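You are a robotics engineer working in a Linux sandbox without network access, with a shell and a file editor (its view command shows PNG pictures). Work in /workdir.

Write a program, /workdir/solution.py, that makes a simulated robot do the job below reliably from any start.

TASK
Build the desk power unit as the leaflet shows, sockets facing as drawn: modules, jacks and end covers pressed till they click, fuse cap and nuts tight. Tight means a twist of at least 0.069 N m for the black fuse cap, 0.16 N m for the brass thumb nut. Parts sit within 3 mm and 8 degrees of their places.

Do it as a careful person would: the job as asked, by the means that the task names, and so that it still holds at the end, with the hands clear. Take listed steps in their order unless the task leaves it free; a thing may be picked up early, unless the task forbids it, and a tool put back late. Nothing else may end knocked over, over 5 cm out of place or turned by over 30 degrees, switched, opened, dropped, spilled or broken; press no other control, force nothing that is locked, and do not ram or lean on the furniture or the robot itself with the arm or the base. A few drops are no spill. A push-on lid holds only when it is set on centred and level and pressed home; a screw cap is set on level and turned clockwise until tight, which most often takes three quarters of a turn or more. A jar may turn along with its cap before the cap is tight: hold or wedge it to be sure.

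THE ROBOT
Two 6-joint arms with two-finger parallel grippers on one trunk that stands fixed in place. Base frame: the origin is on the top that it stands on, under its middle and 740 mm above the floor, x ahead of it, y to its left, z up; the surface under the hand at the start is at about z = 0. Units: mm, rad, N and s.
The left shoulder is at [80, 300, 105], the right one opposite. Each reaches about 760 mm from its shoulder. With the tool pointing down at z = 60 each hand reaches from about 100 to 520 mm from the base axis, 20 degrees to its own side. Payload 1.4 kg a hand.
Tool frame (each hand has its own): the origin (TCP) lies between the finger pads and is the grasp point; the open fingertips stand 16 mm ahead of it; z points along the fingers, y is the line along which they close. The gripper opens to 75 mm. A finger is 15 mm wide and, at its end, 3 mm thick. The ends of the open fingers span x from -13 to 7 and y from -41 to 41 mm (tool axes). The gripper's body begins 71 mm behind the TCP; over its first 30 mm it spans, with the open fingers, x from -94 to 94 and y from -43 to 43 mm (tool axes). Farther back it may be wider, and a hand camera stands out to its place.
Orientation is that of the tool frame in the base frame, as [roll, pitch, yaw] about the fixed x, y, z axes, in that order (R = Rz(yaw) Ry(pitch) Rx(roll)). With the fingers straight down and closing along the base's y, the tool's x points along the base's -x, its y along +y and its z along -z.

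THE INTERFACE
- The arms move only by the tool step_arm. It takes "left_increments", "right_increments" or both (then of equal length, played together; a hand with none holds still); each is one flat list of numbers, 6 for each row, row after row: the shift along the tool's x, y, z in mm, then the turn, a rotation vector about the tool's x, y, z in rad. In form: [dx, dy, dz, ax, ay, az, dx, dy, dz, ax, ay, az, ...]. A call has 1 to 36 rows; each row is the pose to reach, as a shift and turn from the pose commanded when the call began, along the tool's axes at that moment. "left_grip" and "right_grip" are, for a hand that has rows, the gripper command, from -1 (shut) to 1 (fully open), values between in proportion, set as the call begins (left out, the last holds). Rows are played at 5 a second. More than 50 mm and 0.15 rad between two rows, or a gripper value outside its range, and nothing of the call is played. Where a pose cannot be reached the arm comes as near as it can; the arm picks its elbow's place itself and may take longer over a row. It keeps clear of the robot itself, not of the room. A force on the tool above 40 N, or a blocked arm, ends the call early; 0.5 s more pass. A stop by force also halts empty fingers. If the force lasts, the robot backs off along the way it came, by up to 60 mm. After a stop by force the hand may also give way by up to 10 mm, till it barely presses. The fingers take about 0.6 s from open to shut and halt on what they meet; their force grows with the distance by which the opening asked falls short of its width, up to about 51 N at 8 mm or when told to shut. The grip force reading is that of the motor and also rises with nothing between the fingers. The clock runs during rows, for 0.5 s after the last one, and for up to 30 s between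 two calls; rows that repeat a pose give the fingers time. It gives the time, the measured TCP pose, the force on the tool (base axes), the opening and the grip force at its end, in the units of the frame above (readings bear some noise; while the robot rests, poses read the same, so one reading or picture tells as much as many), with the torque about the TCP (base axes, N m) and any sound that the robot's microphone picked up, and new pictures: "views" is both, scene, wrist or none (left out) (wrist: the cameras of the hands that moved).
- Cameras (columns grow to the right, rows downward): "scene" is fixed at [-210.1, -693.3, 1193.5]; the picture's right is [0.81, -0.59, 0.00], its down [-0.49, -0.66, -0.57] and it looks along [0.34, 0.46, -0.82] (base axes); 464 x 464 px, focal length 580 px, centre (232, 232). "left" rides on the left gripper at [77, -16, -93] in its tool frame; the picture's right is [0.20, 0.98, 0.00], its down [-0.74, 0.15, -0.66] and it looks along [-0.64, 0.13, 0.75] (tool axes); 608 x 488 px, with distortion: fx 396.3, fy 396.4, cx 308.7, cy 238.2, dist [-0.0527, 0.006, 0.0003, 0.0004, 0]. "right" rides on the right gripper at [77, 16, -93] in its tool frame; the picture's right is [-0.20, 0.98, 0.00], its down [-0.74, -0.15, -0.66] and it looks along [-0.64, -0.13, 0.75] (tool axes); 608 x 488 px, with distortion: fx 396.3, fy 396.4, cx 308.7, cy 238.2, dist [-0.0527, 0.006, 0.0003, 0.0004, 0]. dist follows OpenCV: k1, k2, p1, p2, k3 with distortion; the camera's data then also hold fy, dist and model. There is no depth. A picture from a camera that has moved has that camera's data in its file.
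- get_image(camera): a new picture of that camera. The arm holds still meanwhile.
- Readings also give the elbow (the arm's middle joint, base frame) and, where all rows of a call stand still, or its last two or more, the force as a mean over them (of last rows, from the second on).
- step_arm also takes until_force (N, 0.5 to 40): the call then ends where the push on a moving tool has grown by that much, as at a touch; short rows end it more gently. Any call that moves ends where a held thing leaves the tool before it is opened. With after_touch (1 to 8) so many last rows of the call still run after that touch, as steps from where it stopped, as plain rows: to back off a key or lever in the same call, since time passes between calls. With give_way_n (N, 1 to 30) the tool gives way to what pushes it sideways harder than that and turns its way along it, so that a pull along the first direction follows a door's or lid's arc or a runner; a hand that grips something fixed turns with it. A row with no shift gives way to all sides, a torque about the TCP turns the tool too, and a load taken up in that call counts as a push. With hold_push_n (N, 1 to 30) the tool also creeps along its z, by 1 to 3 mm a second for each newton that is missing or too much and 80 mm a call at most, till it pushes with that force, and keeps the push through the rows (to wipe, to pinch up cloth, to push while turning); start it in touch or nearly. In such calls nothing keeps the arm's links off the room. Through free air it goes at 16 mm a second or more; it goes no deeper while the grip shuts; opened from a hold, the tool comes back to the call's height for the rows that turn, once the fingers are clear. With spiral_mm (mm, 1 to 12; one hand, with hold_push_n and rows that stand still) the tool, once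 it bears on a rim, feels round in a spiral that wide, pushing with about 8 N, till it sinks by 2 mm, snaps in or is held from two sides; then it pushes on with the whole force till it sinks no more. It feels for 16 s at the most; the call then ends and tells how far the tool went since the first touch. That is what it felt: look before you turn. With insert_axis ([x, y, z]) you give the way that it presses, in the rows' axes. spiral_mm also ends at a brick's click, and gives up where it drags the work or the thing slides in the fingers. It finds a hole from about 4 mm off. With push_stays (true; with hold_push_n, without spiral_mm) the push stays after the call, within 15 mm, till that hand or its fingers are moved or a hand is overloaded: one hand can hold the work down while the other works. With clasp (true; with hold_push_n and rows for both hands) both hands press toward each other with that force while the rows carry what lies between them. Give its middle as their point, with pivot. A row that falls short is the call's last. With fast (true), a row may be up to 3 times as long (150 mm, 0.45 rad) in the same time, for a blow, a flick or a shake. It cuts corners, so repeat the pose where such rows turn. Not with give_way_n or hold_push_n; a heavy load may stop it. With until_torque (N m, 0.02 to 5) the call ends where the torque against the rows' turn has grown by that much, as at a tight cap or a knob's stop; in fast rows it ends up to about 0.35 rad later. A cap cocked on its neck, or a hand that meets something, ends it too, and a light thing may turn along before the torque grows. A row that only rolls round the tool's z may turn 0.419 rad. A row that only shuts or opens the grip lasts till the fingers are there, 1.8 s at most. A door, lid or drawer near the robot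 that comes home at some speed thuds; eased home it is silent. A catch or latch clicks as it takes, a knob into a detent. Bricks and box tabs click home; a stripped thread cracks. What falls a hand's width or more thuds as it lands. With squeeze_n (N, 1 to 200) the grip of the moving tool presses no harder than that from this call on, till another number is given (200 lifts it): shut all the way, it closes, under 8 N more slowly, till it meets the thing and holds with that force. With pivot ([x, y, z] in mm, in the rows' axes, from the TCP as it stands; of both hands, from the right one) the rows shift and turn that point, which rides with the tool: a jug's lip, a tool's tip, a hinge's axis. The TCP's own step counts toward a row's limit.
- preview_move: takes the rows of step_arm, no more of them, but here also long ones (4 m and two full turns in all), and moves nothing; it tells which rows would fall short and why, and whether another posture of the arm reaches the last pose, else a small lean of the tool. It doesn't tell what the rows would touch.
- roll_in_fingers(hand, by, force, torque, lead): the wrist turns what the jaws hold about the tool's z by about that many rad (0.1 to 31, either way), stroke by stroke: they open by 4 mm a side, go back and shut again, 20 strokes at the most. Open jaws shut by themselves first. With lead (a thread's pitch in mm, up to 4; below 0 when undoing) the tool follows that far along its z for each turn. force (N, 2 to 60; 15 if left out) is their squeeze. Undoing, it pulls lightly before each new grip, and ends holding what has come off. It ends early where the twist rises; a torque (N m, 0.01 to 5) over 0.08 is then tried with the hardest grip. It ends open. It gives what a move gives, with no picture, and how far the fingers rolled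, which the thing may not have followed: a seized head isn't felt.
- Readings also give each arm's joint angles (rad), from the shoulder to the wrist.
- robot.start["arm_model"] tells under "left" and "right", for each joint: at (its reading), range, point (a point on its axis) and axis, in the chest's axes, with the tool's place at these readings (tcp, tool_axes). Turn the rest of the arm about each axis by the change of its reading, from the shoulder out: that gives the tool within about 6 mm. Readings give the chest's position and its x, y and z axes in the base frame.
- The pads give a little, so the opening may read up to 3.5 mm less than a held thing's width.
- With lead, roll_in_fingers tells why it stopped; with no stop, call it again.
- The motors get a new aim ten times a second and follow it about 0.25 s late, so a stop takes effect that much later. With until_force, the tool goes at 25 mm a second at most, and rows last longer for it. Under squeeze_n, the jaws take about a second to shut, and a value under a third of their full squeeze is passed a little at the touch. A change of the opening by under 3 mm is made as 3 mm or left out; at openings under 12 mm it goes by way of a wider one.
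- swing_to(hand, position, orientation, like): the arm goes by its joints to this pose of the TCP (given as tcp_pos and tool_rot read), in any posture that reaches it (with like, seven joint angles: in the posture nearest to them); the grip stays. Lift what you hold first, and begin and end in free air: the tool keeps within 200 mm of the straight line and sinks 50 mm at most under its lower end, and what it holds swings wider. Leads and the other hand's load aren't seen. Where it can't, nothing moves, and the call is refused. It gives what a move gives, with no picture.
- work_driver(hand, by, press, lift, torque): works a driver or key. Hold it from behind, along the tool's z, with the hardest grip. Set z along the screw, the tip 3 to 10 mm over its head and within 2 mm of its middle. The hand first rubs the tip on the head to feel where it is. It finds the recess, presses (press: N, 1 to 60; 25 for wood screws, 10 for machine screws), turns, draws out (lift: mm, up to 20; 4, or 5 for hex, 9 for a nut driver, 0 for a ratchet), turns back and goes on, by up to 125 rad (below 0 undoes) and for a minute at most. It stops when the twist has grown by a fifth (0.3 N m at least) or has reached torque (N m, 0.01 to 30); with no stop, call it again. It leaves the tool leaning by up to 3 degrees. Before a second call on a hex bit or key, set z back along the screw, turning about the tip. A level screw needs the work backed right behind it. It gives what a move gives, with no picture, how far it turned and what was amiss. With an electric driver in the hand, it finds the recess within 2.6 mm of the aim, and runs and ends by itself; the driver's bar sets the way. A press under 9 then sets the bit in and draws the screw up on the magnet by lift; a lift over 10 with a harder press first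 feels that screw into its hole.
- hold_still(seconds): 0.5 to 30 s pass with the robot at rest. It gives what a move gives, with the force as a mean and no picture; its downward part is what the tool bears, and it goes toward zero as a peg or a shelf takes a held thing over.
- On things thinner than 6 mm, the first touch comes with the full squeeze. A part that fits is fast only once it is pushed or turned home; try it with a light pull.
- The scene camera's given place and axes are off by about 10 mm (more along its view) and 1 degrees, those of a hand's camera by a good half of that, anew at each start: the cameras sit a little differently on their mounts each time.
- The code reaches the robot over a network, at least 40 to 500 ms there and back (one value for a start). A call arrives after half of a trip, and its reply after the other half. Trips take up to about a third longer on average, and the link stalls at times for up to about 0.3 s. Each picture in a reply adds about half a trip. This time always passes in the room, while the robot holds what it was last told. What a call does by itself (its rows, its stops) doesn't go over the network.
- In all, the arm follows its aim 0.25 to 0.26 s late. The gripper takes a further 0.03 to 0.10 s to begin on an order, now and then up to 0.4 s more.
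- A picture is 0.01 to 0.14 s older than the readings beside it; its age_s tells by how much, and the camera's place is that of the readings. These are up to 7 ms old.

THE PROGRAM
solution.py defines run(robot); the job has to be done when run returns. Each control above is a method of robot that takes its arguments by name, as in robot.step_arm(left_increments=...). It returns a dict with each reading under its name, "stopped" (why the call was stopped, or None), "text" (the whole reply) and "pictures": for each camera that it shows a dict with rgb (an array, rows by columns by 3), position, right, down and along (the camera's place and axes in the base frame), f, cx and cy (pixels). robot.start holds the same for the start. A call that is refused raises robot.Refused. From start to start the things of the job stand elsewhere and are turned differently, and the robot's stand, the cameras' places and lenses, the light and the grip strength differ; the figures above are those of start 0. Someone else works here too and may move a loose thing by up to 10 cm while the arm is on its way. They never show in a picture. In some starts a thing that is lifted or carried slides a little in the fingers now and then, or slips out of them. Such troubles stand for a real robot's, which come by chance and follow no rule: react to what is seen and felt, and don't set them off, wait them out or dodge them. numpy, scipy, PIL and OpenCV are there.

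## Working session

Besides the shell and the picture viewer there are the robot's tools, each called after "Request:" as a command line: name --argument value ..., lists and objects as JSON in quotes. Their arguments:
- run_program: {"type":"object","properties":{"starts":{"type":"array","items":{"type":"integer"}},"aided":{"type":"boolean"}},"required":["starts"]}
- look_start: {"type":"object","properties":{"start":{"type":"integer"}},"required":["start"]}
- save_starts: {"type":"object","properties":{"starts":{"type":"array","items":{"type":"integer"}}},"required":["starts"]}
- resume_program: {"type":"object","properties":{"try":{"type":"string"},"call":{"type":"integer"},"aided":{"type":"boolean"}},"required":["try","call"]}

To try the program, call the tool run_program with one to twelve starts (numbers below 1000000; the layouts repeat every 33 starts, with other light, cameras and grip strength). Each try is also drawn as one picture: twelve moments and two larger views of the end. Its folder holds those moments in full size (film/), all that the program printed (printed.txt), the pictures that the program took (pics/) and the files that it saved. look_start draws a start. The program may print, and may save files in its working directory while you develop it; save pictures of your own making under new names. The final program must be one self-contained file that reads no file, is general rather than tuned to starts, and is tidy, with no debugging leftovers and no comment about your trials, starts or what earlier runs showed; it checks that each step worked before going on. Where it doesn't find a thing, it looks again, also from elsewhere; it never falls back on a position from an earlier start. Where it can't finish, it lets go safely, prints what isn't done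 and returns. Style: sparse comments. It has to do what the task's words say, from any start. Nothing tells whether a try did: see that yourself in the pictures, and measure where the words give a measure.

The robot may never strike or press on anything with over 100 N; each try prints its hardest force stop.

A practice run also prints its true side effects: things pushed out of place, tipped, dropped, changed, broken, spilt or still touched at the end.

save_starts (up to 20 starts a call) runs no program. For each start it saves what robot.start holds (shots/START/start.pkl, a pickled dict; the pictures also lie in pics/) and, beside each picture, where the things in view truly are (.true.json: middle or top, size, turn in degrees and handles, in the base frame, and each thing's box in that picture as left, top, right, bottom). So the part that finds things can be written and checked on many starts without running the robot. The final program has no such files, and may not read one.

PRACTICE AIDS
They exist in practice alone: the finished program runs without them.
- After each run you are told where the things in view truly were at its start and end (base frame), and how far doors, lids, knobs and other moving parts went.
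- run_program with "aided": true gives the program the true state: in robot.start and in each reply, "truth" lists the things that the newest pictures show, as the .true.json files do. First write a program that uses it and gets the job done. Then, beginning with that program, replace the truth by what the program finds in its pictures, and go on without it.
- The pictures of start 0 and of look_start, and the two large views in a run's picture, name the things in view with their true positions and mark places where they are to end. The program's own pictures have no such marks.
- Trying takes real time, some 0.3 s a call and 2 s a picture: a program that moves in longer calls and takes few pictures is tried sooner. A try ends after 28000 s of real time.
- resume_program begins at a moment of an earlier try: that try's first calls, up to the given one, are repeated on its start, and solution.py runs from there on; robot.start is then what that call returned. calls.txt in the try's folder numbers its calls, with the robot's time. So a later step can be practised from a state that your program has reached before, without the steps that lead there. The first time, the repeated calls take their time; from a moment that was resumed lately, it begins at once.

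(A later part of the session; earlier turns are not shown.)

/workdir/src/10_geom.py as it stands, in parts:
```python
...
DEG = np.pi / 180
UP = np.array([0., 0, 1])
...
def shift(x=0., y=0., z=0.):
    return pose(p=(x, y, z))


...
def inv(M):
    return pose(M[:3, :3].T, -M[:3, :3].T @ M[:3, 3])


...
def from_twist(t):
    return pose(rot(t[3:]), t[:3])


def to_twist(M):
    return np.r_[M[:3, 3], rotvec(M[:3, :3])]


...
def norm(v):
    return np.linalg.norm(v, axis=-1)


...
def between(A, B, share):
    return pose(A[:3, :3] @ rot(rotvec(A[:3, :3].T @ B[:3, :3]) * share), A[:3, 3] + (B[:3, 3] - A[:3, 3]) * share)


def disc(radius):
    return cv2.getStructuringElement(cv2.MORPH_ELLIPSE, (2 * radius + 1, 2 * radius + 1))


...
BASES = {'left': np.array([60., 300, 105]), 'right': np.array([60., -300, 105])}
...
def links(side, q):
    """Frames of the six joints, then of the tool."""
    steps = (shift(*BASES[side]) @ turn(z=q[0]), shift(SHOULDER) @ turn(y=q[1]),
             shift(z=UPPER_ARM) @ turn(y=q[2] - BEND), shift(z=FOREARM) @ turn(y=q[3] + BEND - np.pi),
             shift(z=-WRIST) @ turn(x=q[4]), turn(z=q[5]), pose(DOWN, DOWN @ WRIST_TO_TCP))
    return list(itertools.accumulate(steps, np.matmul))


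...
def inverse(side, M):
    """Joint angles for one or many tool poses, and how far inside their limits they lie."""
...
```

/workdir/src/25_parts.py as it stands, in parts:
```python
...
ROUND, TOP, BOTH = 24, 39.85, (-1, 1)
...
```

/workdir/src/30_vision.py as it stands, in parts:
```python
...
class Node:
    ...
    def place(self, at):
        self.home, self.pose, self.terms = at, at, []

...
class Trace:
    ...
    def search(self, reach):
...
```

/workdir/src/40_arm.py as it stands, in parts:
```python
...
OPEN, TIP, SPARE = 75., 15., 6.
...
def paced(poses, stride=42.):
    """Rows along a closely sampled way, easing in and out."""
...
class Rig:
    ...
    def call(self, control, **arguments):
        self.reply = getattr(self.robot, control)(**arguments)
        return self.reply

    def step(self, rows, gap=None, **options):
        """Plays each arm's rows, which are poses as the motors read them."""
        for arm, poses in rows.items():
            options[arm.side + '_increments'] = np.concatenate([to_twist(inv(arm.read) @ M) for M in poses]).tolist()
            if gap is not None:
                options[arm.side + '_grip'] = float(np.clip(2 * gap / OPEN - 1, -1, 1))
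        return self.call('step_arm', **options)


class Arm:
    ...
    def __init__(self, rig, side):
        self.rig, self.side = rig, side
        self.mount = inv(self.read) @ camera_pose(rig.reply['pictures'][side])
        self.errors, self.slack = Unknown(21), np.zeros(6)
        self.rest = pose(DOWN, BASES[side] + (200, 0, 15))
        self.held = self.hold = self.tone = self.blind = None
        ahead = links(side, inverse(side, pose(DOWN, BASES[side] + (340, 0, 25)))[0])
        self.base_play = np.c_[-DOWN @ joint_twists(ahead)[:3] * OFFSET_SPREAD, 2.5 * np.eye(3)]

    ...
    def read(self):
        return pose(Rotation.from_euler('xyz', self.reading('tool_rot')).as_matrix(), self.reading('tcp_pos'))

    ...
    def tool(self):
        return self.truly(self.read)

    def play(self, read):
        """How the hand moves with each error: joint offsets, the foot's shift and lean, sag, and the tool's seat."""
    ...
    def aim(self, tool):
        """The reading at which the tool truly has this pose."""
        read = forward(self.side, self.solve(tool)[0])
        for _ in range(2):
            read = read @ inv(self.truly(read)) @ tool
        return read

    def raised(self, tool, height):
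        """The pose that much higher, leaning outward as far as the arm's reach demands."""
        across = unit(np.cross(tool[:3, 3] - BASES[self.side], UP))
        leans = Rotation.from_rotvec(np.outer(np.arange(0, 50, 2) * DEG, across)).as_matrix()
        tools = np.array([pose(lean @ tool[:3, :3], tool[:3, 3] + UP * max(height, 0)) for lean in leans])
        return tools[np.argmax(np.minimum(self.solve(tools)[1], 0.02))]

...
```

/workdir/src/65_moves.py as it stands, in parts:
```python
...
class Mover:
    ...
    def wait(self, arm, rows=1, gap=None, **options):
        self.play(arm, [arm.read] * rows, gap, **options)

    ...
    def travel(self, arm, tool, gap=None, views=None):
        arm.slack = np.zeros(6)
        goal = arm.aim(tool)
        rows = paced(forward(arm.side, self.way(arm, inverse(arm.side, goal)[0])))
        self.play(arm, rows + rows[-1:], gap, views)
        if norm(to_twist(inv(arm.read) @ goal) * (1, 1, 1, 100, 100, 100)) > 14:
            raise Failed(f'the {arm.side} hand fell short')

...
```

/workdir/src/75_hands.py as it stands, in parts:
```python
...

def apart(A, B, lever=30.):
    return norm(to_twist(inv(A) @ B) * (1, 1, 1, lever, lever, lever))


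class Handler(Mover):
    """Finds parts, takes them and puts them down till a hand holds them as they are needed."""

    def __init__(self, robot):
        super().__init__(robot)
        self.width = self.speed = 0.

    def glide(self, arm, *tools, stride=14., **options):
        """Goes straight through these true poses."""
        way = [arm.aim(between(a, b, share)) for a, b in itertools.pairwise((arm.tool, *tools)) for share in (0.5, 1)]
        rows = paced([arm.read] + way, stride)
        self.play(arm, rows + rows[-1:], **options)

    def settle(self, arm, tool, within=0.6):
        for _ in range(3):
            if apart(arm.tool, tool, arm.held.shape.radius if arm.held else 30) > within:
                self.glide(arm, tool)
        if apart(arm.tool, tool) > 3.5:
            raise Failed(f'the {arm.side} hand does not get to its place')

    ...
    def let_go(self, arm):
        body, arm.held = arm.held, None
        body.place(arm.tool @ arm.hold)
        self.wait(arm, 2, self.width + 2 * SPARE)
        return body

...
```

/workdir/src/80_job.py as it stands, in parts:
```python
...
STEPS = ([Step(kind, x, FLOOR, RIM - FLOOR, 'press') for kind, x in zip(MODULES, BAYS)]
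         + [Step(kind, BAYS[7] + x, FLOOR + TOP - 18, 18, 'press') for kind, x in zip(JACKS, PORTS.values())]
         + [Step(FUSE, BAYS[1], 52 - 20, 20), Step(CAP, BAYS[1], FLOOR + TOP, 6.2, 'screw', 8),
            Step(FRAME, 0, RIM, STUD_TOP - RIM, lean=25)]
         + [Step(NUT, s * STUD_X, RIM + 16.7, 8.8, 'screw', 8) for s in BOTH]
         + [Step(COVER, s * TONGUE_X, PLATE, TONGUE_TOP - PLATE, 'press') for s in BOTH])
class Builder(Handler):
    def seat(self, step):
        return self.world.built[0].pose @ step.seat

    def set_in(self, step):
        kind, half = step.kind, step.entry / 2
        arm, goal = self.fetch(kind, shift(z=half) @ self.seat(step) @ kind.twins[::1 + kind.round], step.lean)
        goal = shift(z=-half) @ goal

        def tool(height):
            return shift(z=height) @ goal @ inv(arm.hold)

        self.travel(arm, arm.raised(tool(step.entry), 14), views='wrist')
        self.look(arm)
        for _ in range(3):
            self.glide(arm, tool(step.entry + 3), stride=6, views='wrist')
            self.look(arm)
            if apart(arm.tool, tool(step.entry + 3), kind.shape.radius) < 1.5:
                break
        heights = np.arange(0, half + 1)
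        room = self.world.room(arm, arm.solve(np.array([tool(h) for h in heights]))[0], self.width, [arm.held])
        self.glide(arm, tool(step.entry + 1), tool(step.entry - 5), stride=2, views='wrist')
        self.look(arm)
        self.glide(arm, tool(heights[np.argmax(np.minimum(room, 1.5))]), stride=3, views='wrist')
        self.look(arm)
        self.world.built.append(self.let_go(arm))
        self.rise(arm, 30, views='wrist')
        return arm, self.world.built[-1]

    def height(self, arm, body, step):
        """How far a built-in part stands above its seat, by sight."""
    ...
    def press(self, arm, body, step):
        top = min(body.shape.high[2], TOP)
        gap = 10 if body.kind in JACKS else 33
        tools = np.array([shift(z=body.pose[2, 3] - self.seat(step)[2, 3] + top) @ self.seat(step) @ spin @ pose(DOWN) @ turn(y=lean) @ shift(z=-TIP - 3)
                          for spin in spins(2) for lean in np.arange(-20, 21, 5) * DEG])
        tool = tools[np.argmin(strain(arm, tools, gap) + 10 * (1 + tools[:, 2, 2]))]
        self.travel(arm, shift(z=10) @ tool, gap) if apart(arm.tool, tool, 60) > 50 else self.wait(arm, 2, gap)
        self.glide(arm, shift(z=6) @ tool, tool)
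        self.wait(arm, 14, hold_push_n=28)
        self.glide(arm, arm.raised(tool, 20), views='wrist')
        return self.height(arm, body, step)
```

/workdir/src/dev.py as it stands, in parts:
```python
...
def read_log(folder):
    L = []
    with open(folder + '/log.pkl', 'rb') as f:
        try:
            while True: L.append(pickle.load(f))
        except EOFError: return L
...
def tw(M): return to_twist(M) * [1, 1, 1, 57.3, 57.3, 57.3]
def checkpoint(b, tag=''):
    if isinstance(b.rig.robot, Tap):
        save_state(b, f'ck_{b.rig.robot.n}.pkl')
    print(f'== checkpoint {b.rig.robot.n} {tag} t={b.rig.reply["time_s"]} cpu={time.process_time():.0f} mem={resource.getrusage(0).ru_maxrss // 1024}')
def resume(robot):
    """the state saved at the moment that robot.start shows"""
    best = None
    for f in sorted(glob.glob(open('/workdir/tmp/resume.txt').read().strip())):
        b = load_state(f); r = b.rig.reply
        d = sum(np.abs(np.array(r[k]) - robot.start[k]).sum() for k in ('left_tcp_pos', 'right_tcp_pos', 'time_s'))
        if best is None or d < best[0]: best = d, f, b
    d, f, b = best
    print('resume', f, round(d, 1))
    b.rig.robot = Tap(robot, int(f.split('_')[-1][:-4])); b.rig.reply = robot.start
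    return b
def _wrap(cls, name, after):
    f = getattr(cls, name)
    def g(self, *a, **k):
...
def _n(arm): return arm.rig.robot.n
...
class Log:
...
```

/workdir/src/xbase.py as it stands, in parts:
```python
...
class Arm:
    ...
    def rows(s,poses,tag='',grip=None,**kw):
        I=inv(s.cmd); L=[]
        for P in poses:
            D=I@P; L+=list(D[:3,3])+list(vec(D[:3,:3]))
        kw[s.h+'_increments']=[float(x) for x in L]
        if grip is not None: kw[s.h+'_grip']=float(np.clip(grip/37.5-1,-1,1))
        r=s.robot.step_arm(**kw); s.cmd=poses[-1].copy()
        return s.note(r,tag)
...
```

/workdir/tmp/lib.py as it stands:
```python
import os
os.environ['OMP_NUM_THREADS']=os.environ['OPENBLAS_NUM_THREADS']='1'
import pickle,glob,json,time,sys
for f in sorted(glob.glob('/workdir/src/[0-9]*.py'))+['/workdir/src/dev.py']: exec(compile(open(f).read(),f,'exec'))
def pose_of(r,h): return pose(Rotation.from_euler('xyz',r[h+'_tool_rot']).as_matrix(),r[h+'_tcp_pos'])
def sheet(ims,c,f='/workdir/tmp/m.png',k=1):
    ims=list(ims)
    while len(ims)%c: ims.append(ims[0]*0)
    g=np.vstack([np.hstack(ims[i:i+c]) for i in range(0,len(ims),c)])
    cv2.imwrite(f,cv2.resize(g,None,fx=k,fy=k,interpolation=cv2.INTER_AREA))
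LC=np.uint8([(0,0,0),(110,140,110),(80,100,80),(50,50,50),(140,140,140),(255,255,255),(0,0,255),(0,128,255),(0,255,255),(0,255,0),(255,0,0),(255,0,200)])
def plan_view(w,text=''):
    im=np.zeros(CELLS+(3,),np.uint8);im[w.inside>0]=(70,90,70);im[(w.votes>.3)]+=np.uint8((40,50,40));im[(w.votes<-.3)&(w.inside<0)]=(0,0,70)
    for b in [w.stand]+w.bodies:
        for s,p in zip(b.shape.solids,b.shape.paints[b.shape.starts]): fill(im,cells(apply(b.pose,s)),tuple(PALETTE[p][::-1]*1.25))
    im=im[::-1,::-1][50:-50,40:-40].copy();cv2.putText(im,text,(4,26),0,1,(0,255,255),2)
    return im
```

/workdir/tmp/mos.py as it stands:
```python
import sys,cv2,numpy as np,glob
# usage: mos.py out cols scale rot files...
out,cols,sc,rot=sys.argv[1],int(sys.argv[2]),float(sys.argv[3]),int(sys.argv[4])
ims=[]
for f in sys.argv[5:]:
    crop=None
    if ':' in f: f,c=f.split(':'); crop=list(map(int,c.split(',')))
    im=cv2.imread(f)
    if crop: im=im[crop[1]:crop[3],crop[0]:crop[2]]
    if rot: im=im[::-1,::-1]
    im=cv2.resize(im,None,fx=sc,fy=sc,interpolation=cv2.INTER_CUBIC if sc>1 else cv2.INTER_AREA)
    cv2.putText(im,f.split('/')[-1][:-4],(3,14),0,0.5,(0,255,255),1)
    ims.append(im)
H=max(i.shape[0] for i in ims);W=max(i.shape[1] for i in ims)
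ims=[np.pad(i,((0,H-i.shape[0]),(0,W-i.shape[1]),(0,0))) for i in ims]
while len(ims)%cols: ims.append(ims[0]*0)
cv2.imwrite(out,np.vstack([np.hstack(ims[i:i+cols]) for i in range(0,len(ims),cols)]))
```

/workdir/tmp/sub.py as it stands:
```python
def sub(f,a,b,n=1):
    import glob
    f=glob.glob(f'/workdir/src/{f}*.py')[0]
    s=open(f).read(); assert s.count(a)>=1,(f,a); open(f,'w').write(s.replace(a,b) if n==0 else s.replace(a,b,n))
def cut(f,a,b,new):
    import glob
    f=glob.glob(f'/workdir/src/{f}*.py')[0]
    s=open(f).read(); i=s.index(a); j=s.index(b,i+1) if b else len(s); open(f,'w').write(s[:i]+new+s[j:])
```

```bash
cd /workdir; cat runs/010_start0/trace.txt | cut -c1-420; ls runs/010_start0; tail -25 runs/010_start5/trace.txt | cut -c1-300
```

```text
views 28 []
== checkpoint 35  t=147.8 cpu=28 mem=178
 take fuse module at [134. 414.  11.] up 0.0 left tilt 37 w 45 cost 1.7 via [[40.0, 500.0]]
  37 look l slack [ 0.93 -0.44  1.4  -0.03 -0.25 -0.14]
  37 inspect fuse module True [ 0. -0.  0.  0.  0. -0.] fuse module 1.37
  38 glide [147.8 417.2  18.5] miss [0.1 0.4 1.2] [-0.2  0.1  0. ] F [3.1, 0.2, 4.4]
  39 glide [147.7 416.8  18.3] miss [ 0.1 -0.   1. ] [-0.   0.1 -0.1] F [8.5, 2.9, 4.5]
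  40 wait (5, 0) {'squeeze_n': 30} moved [-1.5  0.3 -0. ] gap 44.4 29.9 F [2.2, 1.4, 2.4]
  41 glide [147.5 416.8  59.2] miss [ 1.2 -0.3 -4.1] [ 0.1 -0.9  0.3] F [0.2, 0.5, -2.2]
  41 load gap -0.6 sup 0.96 moved [ 0.63  0.35  0.7   0.32  0.22 -0.03]
 put [ 40. 500.   0.] up 1.0 tilt -52
  42 load gap -0.6 sup 0.98 moved [-0.14  0.03  0.2   0.02  0.61 -0.04]
  42 look l slack [0. 0. 0. 0. 0. 0.]
  43 glide [ 33.6 495.9  37.4] miss [0.4 0.4 1.5] [ 0.  -0.3  0.3] F [0.8, -1.1, 4.0]
  44 glide [ 35.1 496.5  37.2] miss [2.  1.  1.6] [ 0.2 -0.5  0.1] F [1.2, -0.9, 6.1]
  45 glide [ 35.  496.2  37.3] miss [1.9 0.8 1.7] [ 0.4 -0.7  0.1] F [-2.1, 0.4, 3.8]
  46 glide [ 34.7 495.9  37.1] miss [1.6 0.5 1.5] [ 0.3 -0.7  0. ] F [-2.8, 1.3, 5.8]
  47 wait (2, np.float64(57.0)) {} moved [-4.4 -1.5 -4.6] gap 56.7 0.0 F [0.1, 0.5, 0.7]
  48 glide [ 30.7 493.7  77.1] miss [ 0.4 -0.7 -0.4] [0.1 0.1 0. ] F [0.6, 1.0, -1.2]
 take fuse module at [ 42. 501.  23.] up 1.0 left tilt 7 w 45 cost 0.3 via []
  49 look l slack [-0.37  0.43  1.61 -0.29  0.3   0.07]
  49 inspect fuse module True [ 0.01 -0.    0.    0.    0.    0.  ] fuse module 1.3
  50 glide [ 41.  499.3  38.3] miss [ 0.2 -0.8 -0.1] [-0.1  0.1  0. ] F [0.6, -0.1, 1.9]
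  51 wait (5, 0) {'squeeze_n': 30} moved [ 0.2  0.2 -0.6] gap 44.4 29.0 F [-0.5, -0.3, 0.0]
  52 glide [ 41.4 499.8  81.6] miss [ 0.2  0.3 -1. ] [ 0. -0.  0.] F [0.1, -0.1, -2.7]
  52 load gap -0.6 sup 0.88 moved [ 0.19  0.43  0.17 -0.1  -0.14  0.05]
   [53] the left forearm leant on something, up to 39 N | hardest press of base, trunk or arm so far: 37 N | stopped in row 6 (left hand): the arm was blocked (forearm on something outside); the commanded pose is now the measured one
Traceback (most recent call last):
  File "solution.py", line 1886, in run
    arm, body = b.set_in(step)
                ~~~~~~~~^^^^^^
  File "solution.py", line 1683, in set_in
    self.travel(arm, arm.raised(tool(step.entry), 14), views='wrist')
    ~~~~~~~~~~~^^^^^^^^^^^^^^^^^^^^^^^^^^^^^^^^^^^^^^^^^^^^^^^^^^^^^^
  File "solution.py", line 1232, in travel
    self.play(arm, rows + rows[-1:], gap, views)
    ~~~~~~~~~^^^^^^^^^^^^^^^^^^^^^^^^^^^^^^^^^^^
  File "solution.py", line 1195, in play
    raise Failed(f'the {arm.side} arm was stopped: {reply["stopped"]}')
<run_path>.Failed: the left arm was stopped: stopped in row 6 (left hand): the arm was blocked (forearm on something outside); the commanded pose is now the measured one
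calls.txt
ck_35.pkl
film
film.png
log.pkl
pics
printed.txt
solution.py
trace.txt
v037.jpg
v041.jpg
v042.jpg
v049.jpg
v052.jpg
<run_path>.Failed: the right hand fell short

During handling of the above exception, another exception occurred:

Traceback (most recent call last):
  File "solution.py", line 1886, in run
    arm, body = b.set_in(step)
                ~~~~~~~~^^^^^^
  File "solution.py", line 1677, in set_in
    arm, goal = self.fetch(kind, shift(z=half) @ self.seat(step) @ kind.twins[::1 + kind.round], step.lean)
                ~~~~~~~~~~^^^^^^^^^^^^^^^^^^^^^^^^^^^^^^^^^^^^^^^^^^^^^^^^^^^^^^^^^^^^^^^^^^^^^^^^^^^^^^^^^
  File "solution.py", line 1642, in fetch
    self.recover(arm)
    ~~~~~~~~~~~~^^^^^
  File "solution.py", line 1648, in recover
    self.glide(arm, shift(z=2 - self.lowest(arm, arm.joints[None])[0]) @ arm.tool)
    ~~~~~~~~~~^^^^^^^^^^^^^^^^^^^^^^^^^^^^^^^^^^^^^^^^^^^^^^^^^^^^^^^^^^^^^^^^^^^^
  File "solution.py", line 1825, in g
    r = f(self, *a, **k)
  File "solution.py", line 1514, in glide
    self.play(arm, rows + rows[-1:], **options)
    ~~~~~~~~~^^^^^^^^^^^^^^^^^^^^^^^^^^^^^^^^^^
  File "solution.py", line 1195, in play
    raise Failed(f'the {arm.side} arm was stopped: {reply["stopped"]}')
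<run_path>.Failed: the right arm was stopped: stopped in row 5 (right hand): the force on the tool passed its limit at 50 N (the readings are from after the stop); the commanded pose is now the measured one
```

```bash
cd /workdir; ls runs/010_start11; cat runs/010_start11/printed.txt | tail -20; python tmp/mos.py tmp/m.png 3 1 0 runs/010_start11/v083.jpg runs/010_start11/v086.jpg runs/010_start11/v090.jpg runs/010_start11/v105.jpg runs/010_start11/v112.jpg runs/010_start11/v116.jpg
```

```text
calls.txt
ck_116.pkl
ck_34.pkl
ck_49.pkl
ck_63.pkl
ck_90.pkl
film
film.png
log.pkl
pics
printed.txt
solution.py
trace.txt
v036.jpg
v039.jpg
v040.jpg
v041.jpg
v042.jpg
v043.jpg
v045.jpg
v049.jpg
v050.jpg
v053.jpg
v054.jpg
v055.jpg
v056.jpg
v057.jpg
v059.jpg
v063.jpg
v065.jpg
v068.jpg
v069.jpg
v074.jpg
v078.jpg
v079.jpg
v080.jpg
v081.jpg
v082.jpg
v083.jpg
v084.jpg
v086.jpg
v090.jpg
v092.jpg
v095.jpg
v096.jpg
v100.jpg
v103.jpg
v105.jpg
v106.jpg
v107.jpg
v108.jpg
v109.jpg
v110.jpg
v112.jpg
v116.jpg
```

View /workdir/tmp/m.png

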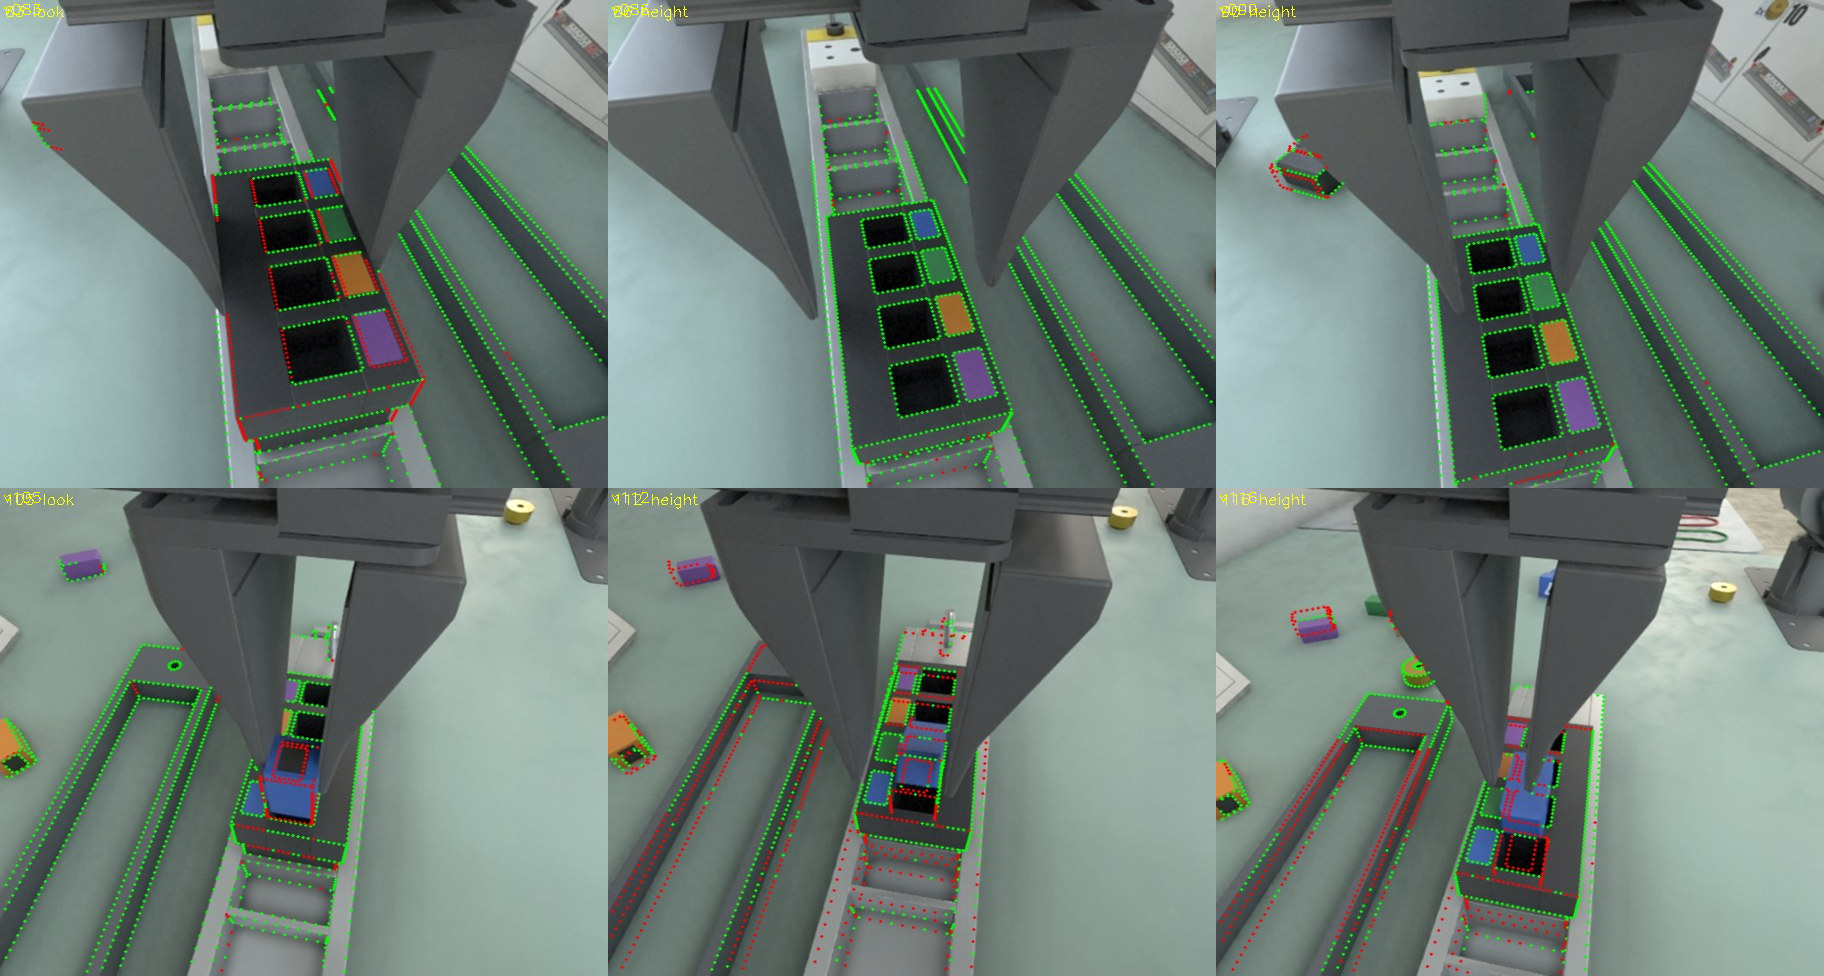

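```bash
cd /workdir; cat > tmp/c1.py <<'E'
exec(open('/workdir/tmp/lib.py').read())
for run in sys.argv[1:]:
    L=read_log('/workdir/runs/'+run)
    cmd={h:pose_of(L[0][3],h) for h in BASES}
    for n,name,kw,r in L[1:]:
        for h in BASES:
            if h+'_increments' in kw:
                cmd[h]=cmd[h]@from_twist(np.array(kw[h+'_increments'][-6:]))
                M=pose_of(r,h)
                print(n,h[0],len(kw[h+'_increments'])//6,(M-cmd[h])[:3,3].round(1),((inverse(h,M)[0]-inverse(h,cmd[h])[0])/DEG).round(2),r[h+'_wrist_force'],[k for k in kw if 'incre' not in k and k!='views'])
E
python tmp/c1.py 010_start11 | sed -n '1,12p;28,95p' | cut -c1-150; python tmp/mos.py tmp/m.png 3 1 0 runs/010_start11/v079.jpg runs/010_start11/v084.jpg runs/010_start11/v110.jpg
```

```text
1 l 4 [0. 0. 0.] [ 0.01  0.01 -0.02  0.    0.    0.1 ] [0.7, -0.1, -0.4] ['left_grip', 'right_grip']
1 r 4 [0.  0.2 0. ] [ 0.03  0.   -0.   -0.   -0.   -0.03] [1.2, -0.1, 0.1] ['left_grip', 'right_grip']
2 l 4 [0. 0. 0.] [ 0.01  0.01 -0.02  0.    0.    0.1 ] [-0.4, 0.1, 0.0] ['left_grip', 'right_grip']
2 r 4 [0.  0.2 0. ] [ 0.03  0.   -0.   -0.   -0.   -0.03] [0.7, -0.3, -0.1] ['left_grip', 'right_grip']
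3 l 9 [-1.2  0.3  0.8] [ 0.12 -0.26  0.05  0.21 -0.09 -0.21] [-3.7, 0.7, -0.8] []
4 r 6 [0.6 0.1 0.4] [-0.15  0.13 -0.21  0.08  0.21 -0.05] [0.7, 0.0, -0.7] []
5 l 26 [-0.   0.4  0.3] [ 0.08  0.02 -0.2   0.17 -0.22  0.44] [0.6, 1.6, -1.5] ['left_grip']
6 l 10 [-0.3 -0.1 -0.9] [ 0.    0.1  -0.01  0.04 -0.23  0.1 ] [1.4, -2.5, -0.9] ['left_grip']
7 l 25 [0.9 0.5 0.1] [ 0.08 -0.03 -0.06  0.04  0.17 -0.14] [1.1, 1.0, -0.6] ['left_grip']
8 l 28 [ 0.6  0.2 -0.1] [ 0.16 -0.09 -0.11  0.04 -0.38 -0.1 ] [-0.8, -3.6, 0.8] ['left_grip']
9 l 7 [ 0.4 -0.4  1.6] [-0.04 -0.05 -0.14  0.21  0.3  -0.14] [0.4, -3.1, -0.2] ['left_grip']
10 l 8 [0.6 0.8 0.5] [ 0.05  0.08 -0.17  0.18  0.2   0.33] [-0.2, 1.2, -2.0] ['left_grip']
26 l 14 [-1.1 -0.1 -0.9] [ 0.09  0.06 -0.04  0.3  -0.13  0.32] [-1.5, 0.0, 0.7] ['left_grip']
27 l 10 [0.5 0.8 1.3] [ 0.24 -0.31 -0.04 -0.09  0.06 -0.25] [1.4, -0.6, 0.9] ['left_grip']
28 r 17 [-2.  -0.1 -0.2] [ 0.04 -0.52  0.91 -0.31  0.12 -0.15] [-3.7, -1.2, -0.3] ['right_grip']
29 r 11 [ 0.3 -1.5  0.1] [-0.2   0.11 -0.22  0.26  0.06 -0.21] [3.1, -0.3, 1.1] ['right_grip']
30 l 19 [0.5 0.3 1.2] [ 0.03 -0.06 -0.37  0.46  0.26 -0.26] [-1.0, 2.5, -1.6] ['left_grip']
31 l 6 [0.5 0.4 0.1] [ 0.08 -0.01 -0.06  0.27  0.06  0.02] [1.7, -3.4, 0.7] ['left_grip']
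32 l 22 [-0.2 -0.5  1.5] [ 0.04 -0.4   0.31 -0.19 -0.19  0.09] [-0.1, -0.3, 1.0] ['left_grip']
33 r 18 [ 0.9  0.4 -0.5] [-0.06 -0.02 -0.07 -0.18 -0.31 -0.2 ] [-0.4, 1.0, 0.6] ['right_grip']
34 r 5 [ 0.4 -0.6 -0. ] [-0.11 -0.26  0.63 -0.52  0.26  0.19] [1.2, 0.7, 1.2] ['right_grip']
35 r 17 [ 0.8  0.5 -0.2] [-0.13  0.07 -0.05 -0.13  0.29 -0.09] [2.0, -0.4, 1.1] []
36 l 17 [-0.4 -0.1  0.8] [ 0.22  0.1  -0.31  0.44 -0.32 -0.09] [0.8, -0.5, 1.4] ['left_grip']
37 l 7 [ 0.2 -0.5  0.8] [ 0.19  0.01 -0.26  0.38 -0.5  -0.13] [0.3, -0.2, 0.9] []
38 l 5 [0.5 0.1 0.4] [ 0.08  0.01 -0.15  0.12 -0.24 -0.23] [-0.8, 0.0, 0.2] ['squeeze_n', 'left_grip']
39 l 6 [0.3 0.2 0.3] [ 0.11  0.02 -0.13  0.08 -0.23 -0.26] [-0.7, -0.5, -1.0] []
40 l 10 [0.4 0.3 1.8] [ 0.26 -0.17 -0.28  0.26 -0.29 -0.2 ] [-0.5, 0.1, 1.3] []
41 l 5 [-0.3  0.3  1.3] [ 0.32 -0.22 -0.09  0.24 -0.35 -0.13] [-0.1, -0.5, 0.4] []
42 l 7 [0.1 0.3 1.1] [ 0.2  -0.08 -0.17  0.22 -0.15  0.06] [-0.2, 0.6, 1.2] []
43 l 8 [-0.4 -0.3  4.6] [-0.02 -0.3  -0.76  1.21 -0.01  0.27] [0.1, -0.1, 13.5] []
44 l 2 [-0.6 -0.2  4.9] [ 0.02 -0.47 -0.67  1.18 -0.01  0.35] [-0.9, 0.7, 1.3] ['left_grip']
45 l 5 [-0.1 -0.  -0.3] [ 0.04  0.14 -0.03  0.04 -0.01  0.21] [0.7, -0.6, -0.8] []
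46 l 15 [-0.4  0.5  1.2] [ 0.2  -0.09 -0.23  0.39 -0.12 -0.13] [0.0, -0.3, 1.4] ['left_grip']
47 l 4 [0.7 0.4 1.4] [ 0.27  0.04 -0.4   0.37 -0.2  -0.46] [-0.5, 0.3, 1.4] []
48 l 14 [-2.4  1.7 -9.3] [-0.05  0.12  2.17 -2.13  0.46 -0.12] [3.0, -5.9, 30.0] ['hold_push_n']
49 l 5 [  0.3   1.1 -16.4] [-0.05  0.49  3.41 -4.03  0.47  0.1 ] [-2.1, -1.3, -0.9] []
50 l 26 [ -0.5  -0.4 -16.4] [ 0.05  0.62  3.13 -3.62 -0.15 -0.33] [-0.1, -0.7, 1.0] ['left_grip']
51 l 7 [ -0.1  -0.2 -16.5] [ 0.03  1.28  2.48 -3.62 -0.09 -0.07] [-0.2, 1.0, 0.4] []
52 l 5 [ -0.8  -0.7 -16.8] [ 0.09  1.    2.89 -3.88 -0.19 -0.13] [-1.4, -0.5, -0.6] ['squeeze_n', 'left_grip']
53 l 6 [ -0.4   0.  -18. ] [ 0.13  0.57  3.52 -4.09 -0.18 -0.29] [2.4, 2.6, -1.3] []
54 l 9 [ -1.1  -0.2 -17.1] [ 0.03  0.2   3.78 -4.18 -0.11 -0.14] [0.1, 0.1, 1.3] []
55 l 5 [ -0.2  -0.5 -16.6] [-0.13  0.69  3.25 -4.05 -0.   -0.12] [0.1, -0.5, 0.2] []
56 l 7 [ -0.7  -0.5 -16.6] [-0.13  0.86  3.16 -3.96  0.01 -0.04] [0.7, -0.1, 0.9] []
57 l 8 [ -0.8  -0.8 -12.7] [-0.19  0.69  2.41 -3.13 -0.01  0.03] [-1.2, 1.5, 13.5] []
58 l 2 [ -1.4  -0.6 -15.1] [ 0.04  0.96  2.79 -3.56 -0.24 -0.08] [-0.8, 0.0, 5.2] ['left_grip']
59 l 5 [  0.2  -0.8 -17.2] [-0.03  0.86  3.28 -4.07 -0.24 -0.13] [-0.5, 0.6, -0.8] []
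60 l 27 [ -0.8  -0.2 -15.2] [-0.16  0.41  3.15 -3.58  0.08  0.23] [1.0, 0.6, 0.9] ['left_grip']
61 l 4 [ -0.9   0.3 -15.5] [ 0.03  0.81  2.89 -3.46 -0.04  0.24] [-0.1, -0.7, 0.5] []
62 l 14 [ -3.3   1.9 -26.3] [-0.17  1.19  5.2  -5.83  0.5   0.47] [2.9, -6.2, 32.6] ['hold_push_n']
63 l 5 [ -0.5   0.8 -35.1] [-0.32  0.9   7.34 -8.18  0.67  0.38] [-0.2, 0.9, -2.2] []
64 l 15 [ -0.5  -0.6 -35.2] [-0.29 -0.44  8.38 -8.09  0.17  0.01] [0.8, 0.1, -0.1] []
65 r 20 [-0.2 -0.4  0.2] [-0.04  0.02 -0.05  0.13  0.04 -0.21] [0.3, 0.4, 0.5] ['right_grip']
66 r 7 [0.1 0.4 0.1] [-0.02  0.22 -0.2   0.13  0.04 -0.04] [0.1, -1.0, 0.5] []
67 r 5 [ 0.3 -0.1 -0.7] [-0.2   0.28 -0.08 -0.04  0.11  0.11] [-0.1, -0.6, 0.4] ['squeeze_n', 'right_grip']
68 r 6 [ 0.9  0.9 -0.7] [-0.21  0.31 -0.14 -0.2   0.08  0.3 ] [-0.1, -1.7, -1.8] []
69 r 14 [ 0.  -0.7  0.2] [-0.13 -0.27  0.37 -0.36  0.1   0.21] [-1.7, -0.5, 0.5] []
70 r 7 [ 0.1 -0.4  1.1] [-0.06 -0.19  0.06 -0.01  0.02  0.25] [4.3, 1.1, 2.3] []
71 r 3 [-0.  -1.1  1.8] [ 0.01 -0.13  0.01  0.16 -0.46  0.25] [2.1, 1.2, 2.3] []
72 r 2 [-0.1 -1.   0.9] [-0.07 -0.13  0.09  0.01 -0.17  0.1 ] [-0.5, -0.4, 0.5] ['right_grip']
73 r 6 [ 0.7 -0.8 -1.2] [-0.06  0.23 -0.05 -0.16 -0.16 -0.03] [-0.7, -0.5, -2.5] []
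74 r 7 [ 0.2 -0.3 -0.9] [ 0.08  0.38 -0.39  0.26 -0.33 -0.18] [3.9, 0.3, 1.1] ['right_grip']
75 r 7 [ 0.3 -0.5  0.7] [-0.06  0.13 -0.37  0.32 -0.01  0.09] [0.7, 0.3, 1.1] []
76 r 3 [0.5 0.3 0.5] [ 0.02  0.14 -0.36  0.29  0.02  0.23] [-0.1, -0.3, 1.8] []
77 r 5 [0.6 0.2 0.5] [-0.03  0.19 -0.46  0.35  0.14  0.18] [0.7, -0.4, 1.0] ['squeeze_n', 'right_grip']
78 r 6 [ 0.2 -0.4 -1.4] [-0.11  0.25 -0.13  0.07  0.14  0.25] [-1.8, -0.4, -0.9] []
79 r 16 [-0.   0.1  1.2] [ 0.02 -0.19  0.04 -0.04 -0.03 -0.07] [-0.4, 0.0, 0.6] []
80 r 5 [-0.7 -0.5 -0.9] [ 0.17 -0.23  0.62 -0.39 -0.32 -0.12] [1.0, 2.7, -0.3] []
81 r 3 [-0.   0.4 -0.2] [ 0.12  0.32 -0.43  0.28 -0.26 -0.15] [-1.6, -2.7, -1.7] []
82 r 3 [-0.7 -0.2 -1.4] [ 0.18  0.51 -0.43  0.46 -0.31 -0.24] [2.0, 3.6, -0.4] []
83 r 7 [ 0.2 -0.6 -0.4] [-0.11  0.12 -0.08  0.14  0.05 -0.14] [1.4, 1.3, 1.3] []
84 r 9 [-0.1 -1.3  6.5] [-0.11 -0.81 -0.17  0.61  0.05 -0.13] [-1.0, -0.4, 11.2] []
85 r 2 [-0.4 -1.5  7. ] [-0.08 -1.09  0.16  0.39  0.01 -0.17] [0.7, 0.9, 0.5] ['right_grip']
86 r 5 [ 0.2 -0.2 -1.4] [-0.06 -0.09  0.47 -0.44 -0.01 -0.18] [-1.4, -2.2, -1.2] []
87 r 2 [ 0.  -0.1 -0.2] [ 0.01 -0.06  0.15 -0.11 -0.04  0.09] [-2.3, -3.3, -1.2] ['right_grip']
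88 r 4 [ 0.2 -0.8  0.2] [-0.04  0.27 -0.44  0.53 -0.15 -0.18] [2.2, 4.5, 2.5] []
89 r 14 [-2.2 -3.1 -8.9] [ 0.18 -0.76  3.27 -2.39 -0.42 -0.29] [0.8, 0.7, 28.5] ['hold_push_n']
90 r 5 [  0.4   1.6 -24.2] [ 0.21 -0.12  5.74 -5.71 -0.4  -0.27] [-1.5, -2.3, -0.3] []
91 r 15 [ -0.4   2.  -23.7] [ 0.49 -0.05  5.44 -5.33  0.   -0.44] [-1.8, 0.6, -1.1] []
92 l 13 [ -1.2   0.5 -34. ] [-0.4   1.15  7.25 -8.04  0.04  0.5 ] [-0.5, -1.2, 0.6] ['left_grip']
93 l 7 [ -1.    0.8 -33.7] [-0.65  3.86  6.41 -9.52  0.46  1.02] [0.5, 0.3, 1.8] []
```

View /workdir/tmp/m.png

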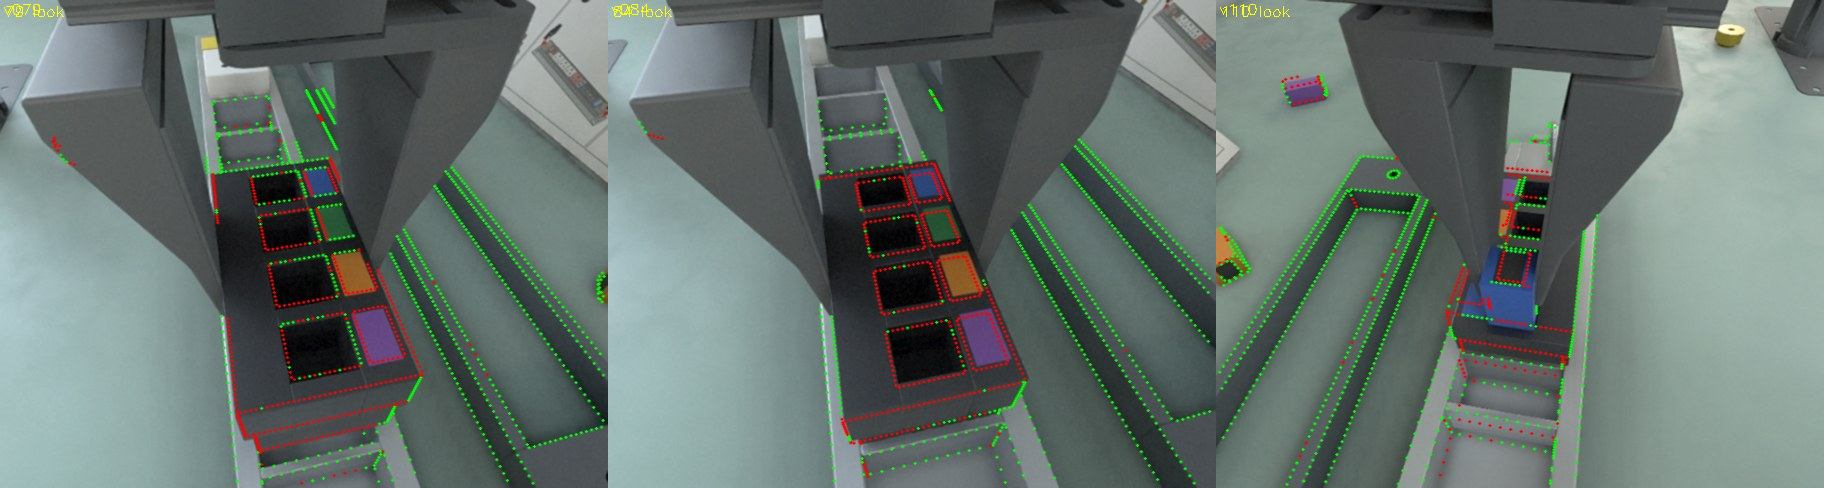

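```bash
cd /workdir; ls runs/010_start0/film; python tmp/c1.py 010_start0 | tail -2; python - <<'E'
exec(open('/workdir/tmp/lib.py').read())
for run in '010_start0',:
    L=read_log('/workdir/runs/'+run); r=L[-1][3]; print(r['text'][:900])
    M=pose_of(r,'left'); q=inverse('left',M)[0]; print(q/DEG); print([F[:3,3].round() for F in links('left',q)])
E
python tmp/mos.py tmp/m.png 2 1 0 $(ls runs/010_start0/film/* | tail -3) shots/0/pics/*scene.png
```

```text
00_0s.png
01_13s.png
02_28s.png
03_44s.png
04_56s.png
05_81s.png
06_103s.png
07_117s.png
08_135s.png
09_154s.png
10_173s.png
11_194s.png
52 l 6 [ 0.  -0.2 -1.1] [ 0.05  0.19  0.14 -0.15 -0.05 -0.08] [0.1, -0.1, -2.7] []
53 l 36 [-220.1  278.2   -0.5] [132.57 -28.89  25.79  -3.01 -10.07 123.64] [-3.7, -4.8, -1.1] []
time_s: 194.2
left_tcp_pos: [73.9, 491.9, 126.1]
left_tool_rot: [3.122, -0.115, 0.319]
left_wrist_force: [-3.7, -4.8, -1.1]
left_moment: [0.02, -0.04, 0.02]
left_finger_gap: 44.4
left_gripper_force: 29.4
left_joint angles: [-1.833, -0.349, 0.0, 2.131, 1.37, 1.454, 1.628]
left_elbow: [78.0, 232.0, 353.1]
right_tcp_pos: [261.9, -298.9, 120.3]
right_tool_rot: [-3.138, 0.007, 3.105]
right_wrist_force: [0.4, -0.9, 0.4]
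right_moment: [0.01, -0.01, 0.01]
right_finger_gap: 0.0
right_gripper_force: 38.9
right_joint angles: [0.002, -0.106, 0.0, 1.944, 1.297, 1.574, 0.038]
right_elbow: [52.1, -300.2, 368.1]
left joints allow a turn about the tool's z of: [4.014, -0.349]
the left forearm leant on something, up to 39 N
chest position: [0.1, 0.1, 105.1]
chest axes: [[1.0, -0.0001, 0.0], [0.0001, 1.0, 0.0], [0.0, 0.0, 1.0]]
hardest press of base, trunk or arm so far: 37 N
stops so far: 1
stopped in row
[104.93 -19.88 122.06  78.56  -6.64  93.24]
[array([ 60., 300., 105.]), array([ 55., 319., 105.]), array([ 78., 233., 353.]), array([ 13., 476., 360.]), array([ 13., 475., 286.]), array([ 13., 475., 286.]), array([ 74., 492., 126.])]
```

View /workdir/runs/010_start0/film.png

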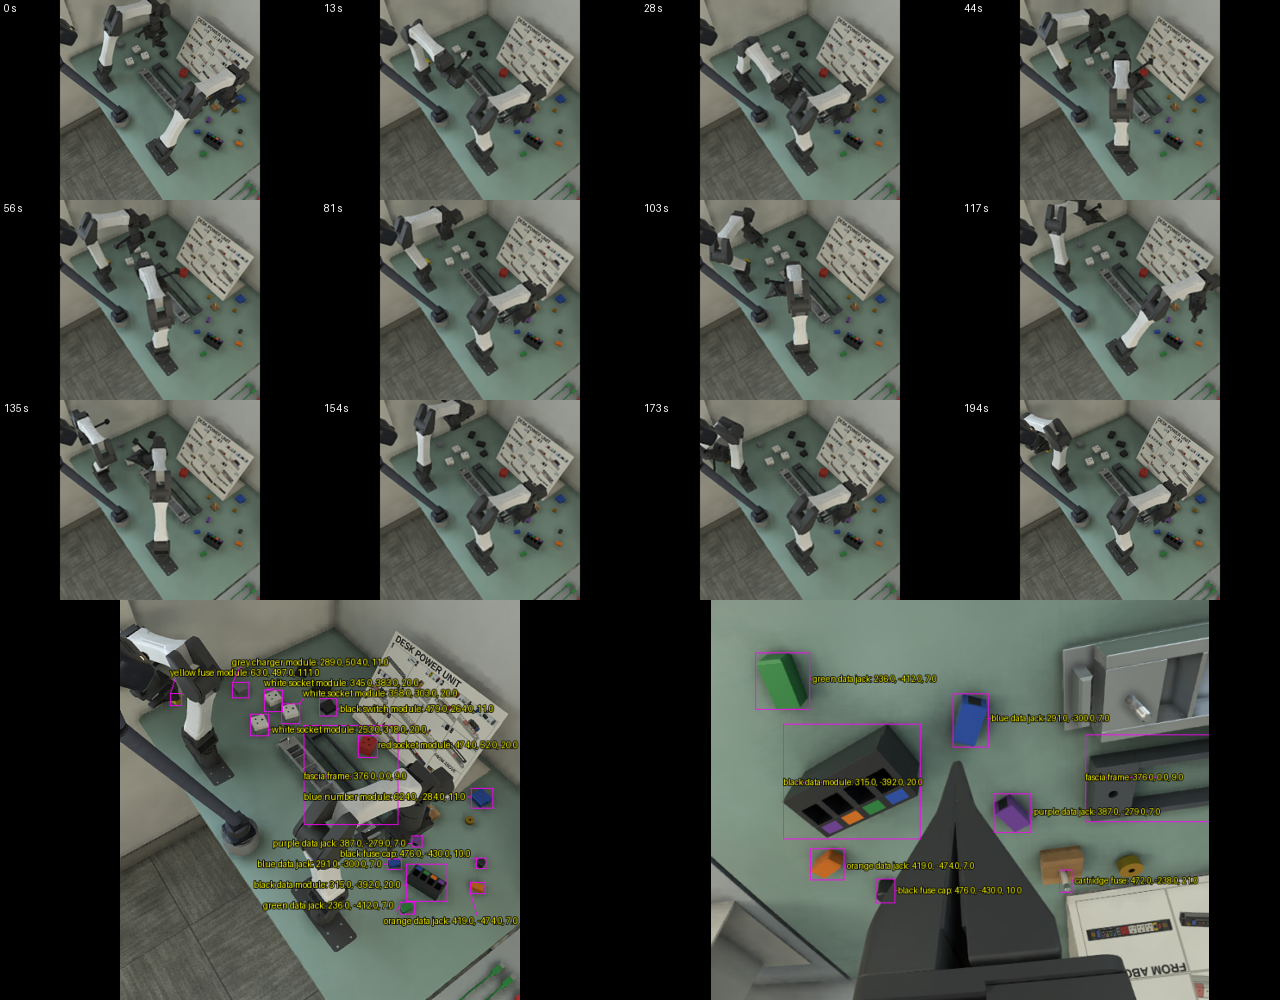

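```bash
cd /workdir
python - <<'E'
exec(open('tmp/sub.py').read())
sub('40','''to_twist(inv(arm.read) @ M) for M in poses]).tolist()''','''to_twist(inv(arm.command) @ M) for M in poses]).tolist()''')
sub('40','''        return self.call('step_arm', **options)
''','''        reply = self.call('step_arm', **options)
        for arm, poses in rows.items():
            arm.command = arm.read if re.search('now the measured|out of reach', reply['text']) else poses[-1]
        return reply
''')
sub('40','''        self.rig, self.side = rig, side
''','''        self.rig, self.side = rig, side
        self.command = self.read
''')
sub('65','''        self.play(arm, [arm.read] * rows, gap, **options)''','''        self.play(arm, [arm.command] * rows, gap, **options)''')
sub('65','''        if norm(to_twist(inv(arm.read) @ goal) * (1, 1, 1, 100, 100, 100)) > 14:
''','''        miss = apart(arm.read, goal, 100)
        arm.command = between(arm.command, arm.read, 1 if miss > 5 else 0.25)
        if miss > 14:
''')
cut('75','def apart','class Handler','')
sub('10','def disc(','''def apart(A, B, lever=30.):
    return norm(to_twist(inv(A) @ B) * (1, 1, 1, lever, lever, lever))


def disc(''')
sub('75','paced([arm.read] + way, stride)','paced([arm.command] + way, stride)')
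sub('75','''else 30) > within:
''','''else 30) > within:
                arm.command = between(arm.command, arm.read, 0.4)
''')
sub('75','''        body.place(arm.tool @ arm.hold)
        self.wait(arm, 2, self.width + 2 * SPARE)''','''        body.place(arm.tool @ arm.hold)
        self.play(arm, [arm.read] * 2, self.width + 2 * SPARE)''')
sub('80','''        self.wait(arm, 14, hold_push_n=28)
        self.glide(arm, arm.raised(tool, 20), views='wrist')
''','''        self.wait(arm, 20, hold_push_n=30)
        arm.command = arm.command @ shift(z=(inv(arm.command) @ arm.read)[2, 3] + 10)
        self.glide(arm, arm.raised(tool, 20), views='wrist')
        arm.command = arm.command @ shift(z=(inv(arm.command) @ arm.read)[2, 3])
''')
sub('80','heights = np.arange(0, half + 1)',"heights = np.arange(5 * (step.finish == 'press'), half + 1)")
sub('dev','''b.rig.reply = robot.start
''','''b.rig.reply = robot.start
    for a in b.rig.arms:
        if not hasattr(a, 'command'): a.command = a.read
''')
E
cat > src/x5.py <<'E'


def report(b, arm, tag):
    r = b.rig.reply
    print(' ', _n(arm), tag, arm.tool[:3, 3].round(1), 'lag', tw(inv(arm.command) @ arm.read).round(1), 'F', r[arm.side + '_wrist_force'], 'M', r[arm.side + '_moment'], 'gap', arm.gap)

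def run(robot):
    with Log():
        b = resume(robot)
        arm = b.rig.arms[1]; body = b.world.built[-1]; step = STEPS[7]
        t0 = arm.tool; t0[:3, 3] = b.seat(step)[:3, 3] + UP * (TOP + TIP + 7)
        b.glide(arm, shift(z=5) @ t0)
        for d in range(0, 27, 2):
            b.rig.step({arm: [arm.aim(shift(z=-d) @ t0)] * 3}); report(b, arm, f'd{d}')
            if b.rig.reply['stopped'] or 'snap' in b.rig.reply['text']: break
        b.glide(arm, shift(z=20) @ t0, views='wrist')
        b.height(arm, body, step)
        b.press(arm, body, step)
        checkpoint(b, 'data')
        for i in (12, 11):
            step = STEPS[i]
            arm, body = b.set_in(step)
            b.height(arm, body, step)
            checkpoint(b, step.kind.name + ' in')
            b.press(arm, body, step)
            checkpoint(b, step.kind.name)
        step = STEPS[13]
        arm, body = b.set_in(step)
        b.height(arm, body, step)
        checkpoint(b, step.kind.name)
E
./mk x5; echo '/workdir/runs/010_start11/ck_90.pkl' > tmp/resume.txt; sed -n 86,93p runs/010_start11/calls.txt | cut -c1-150
```

```text
86 273.9 s step_arm
87 276.3 s step_arm
88 277.7 s step_arm
89 281.1 s step_arm
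90 282.6 s step_arm
91 287.3 s step_arm
92 290.5 s step_arm
93 292.8 s step_arm
```

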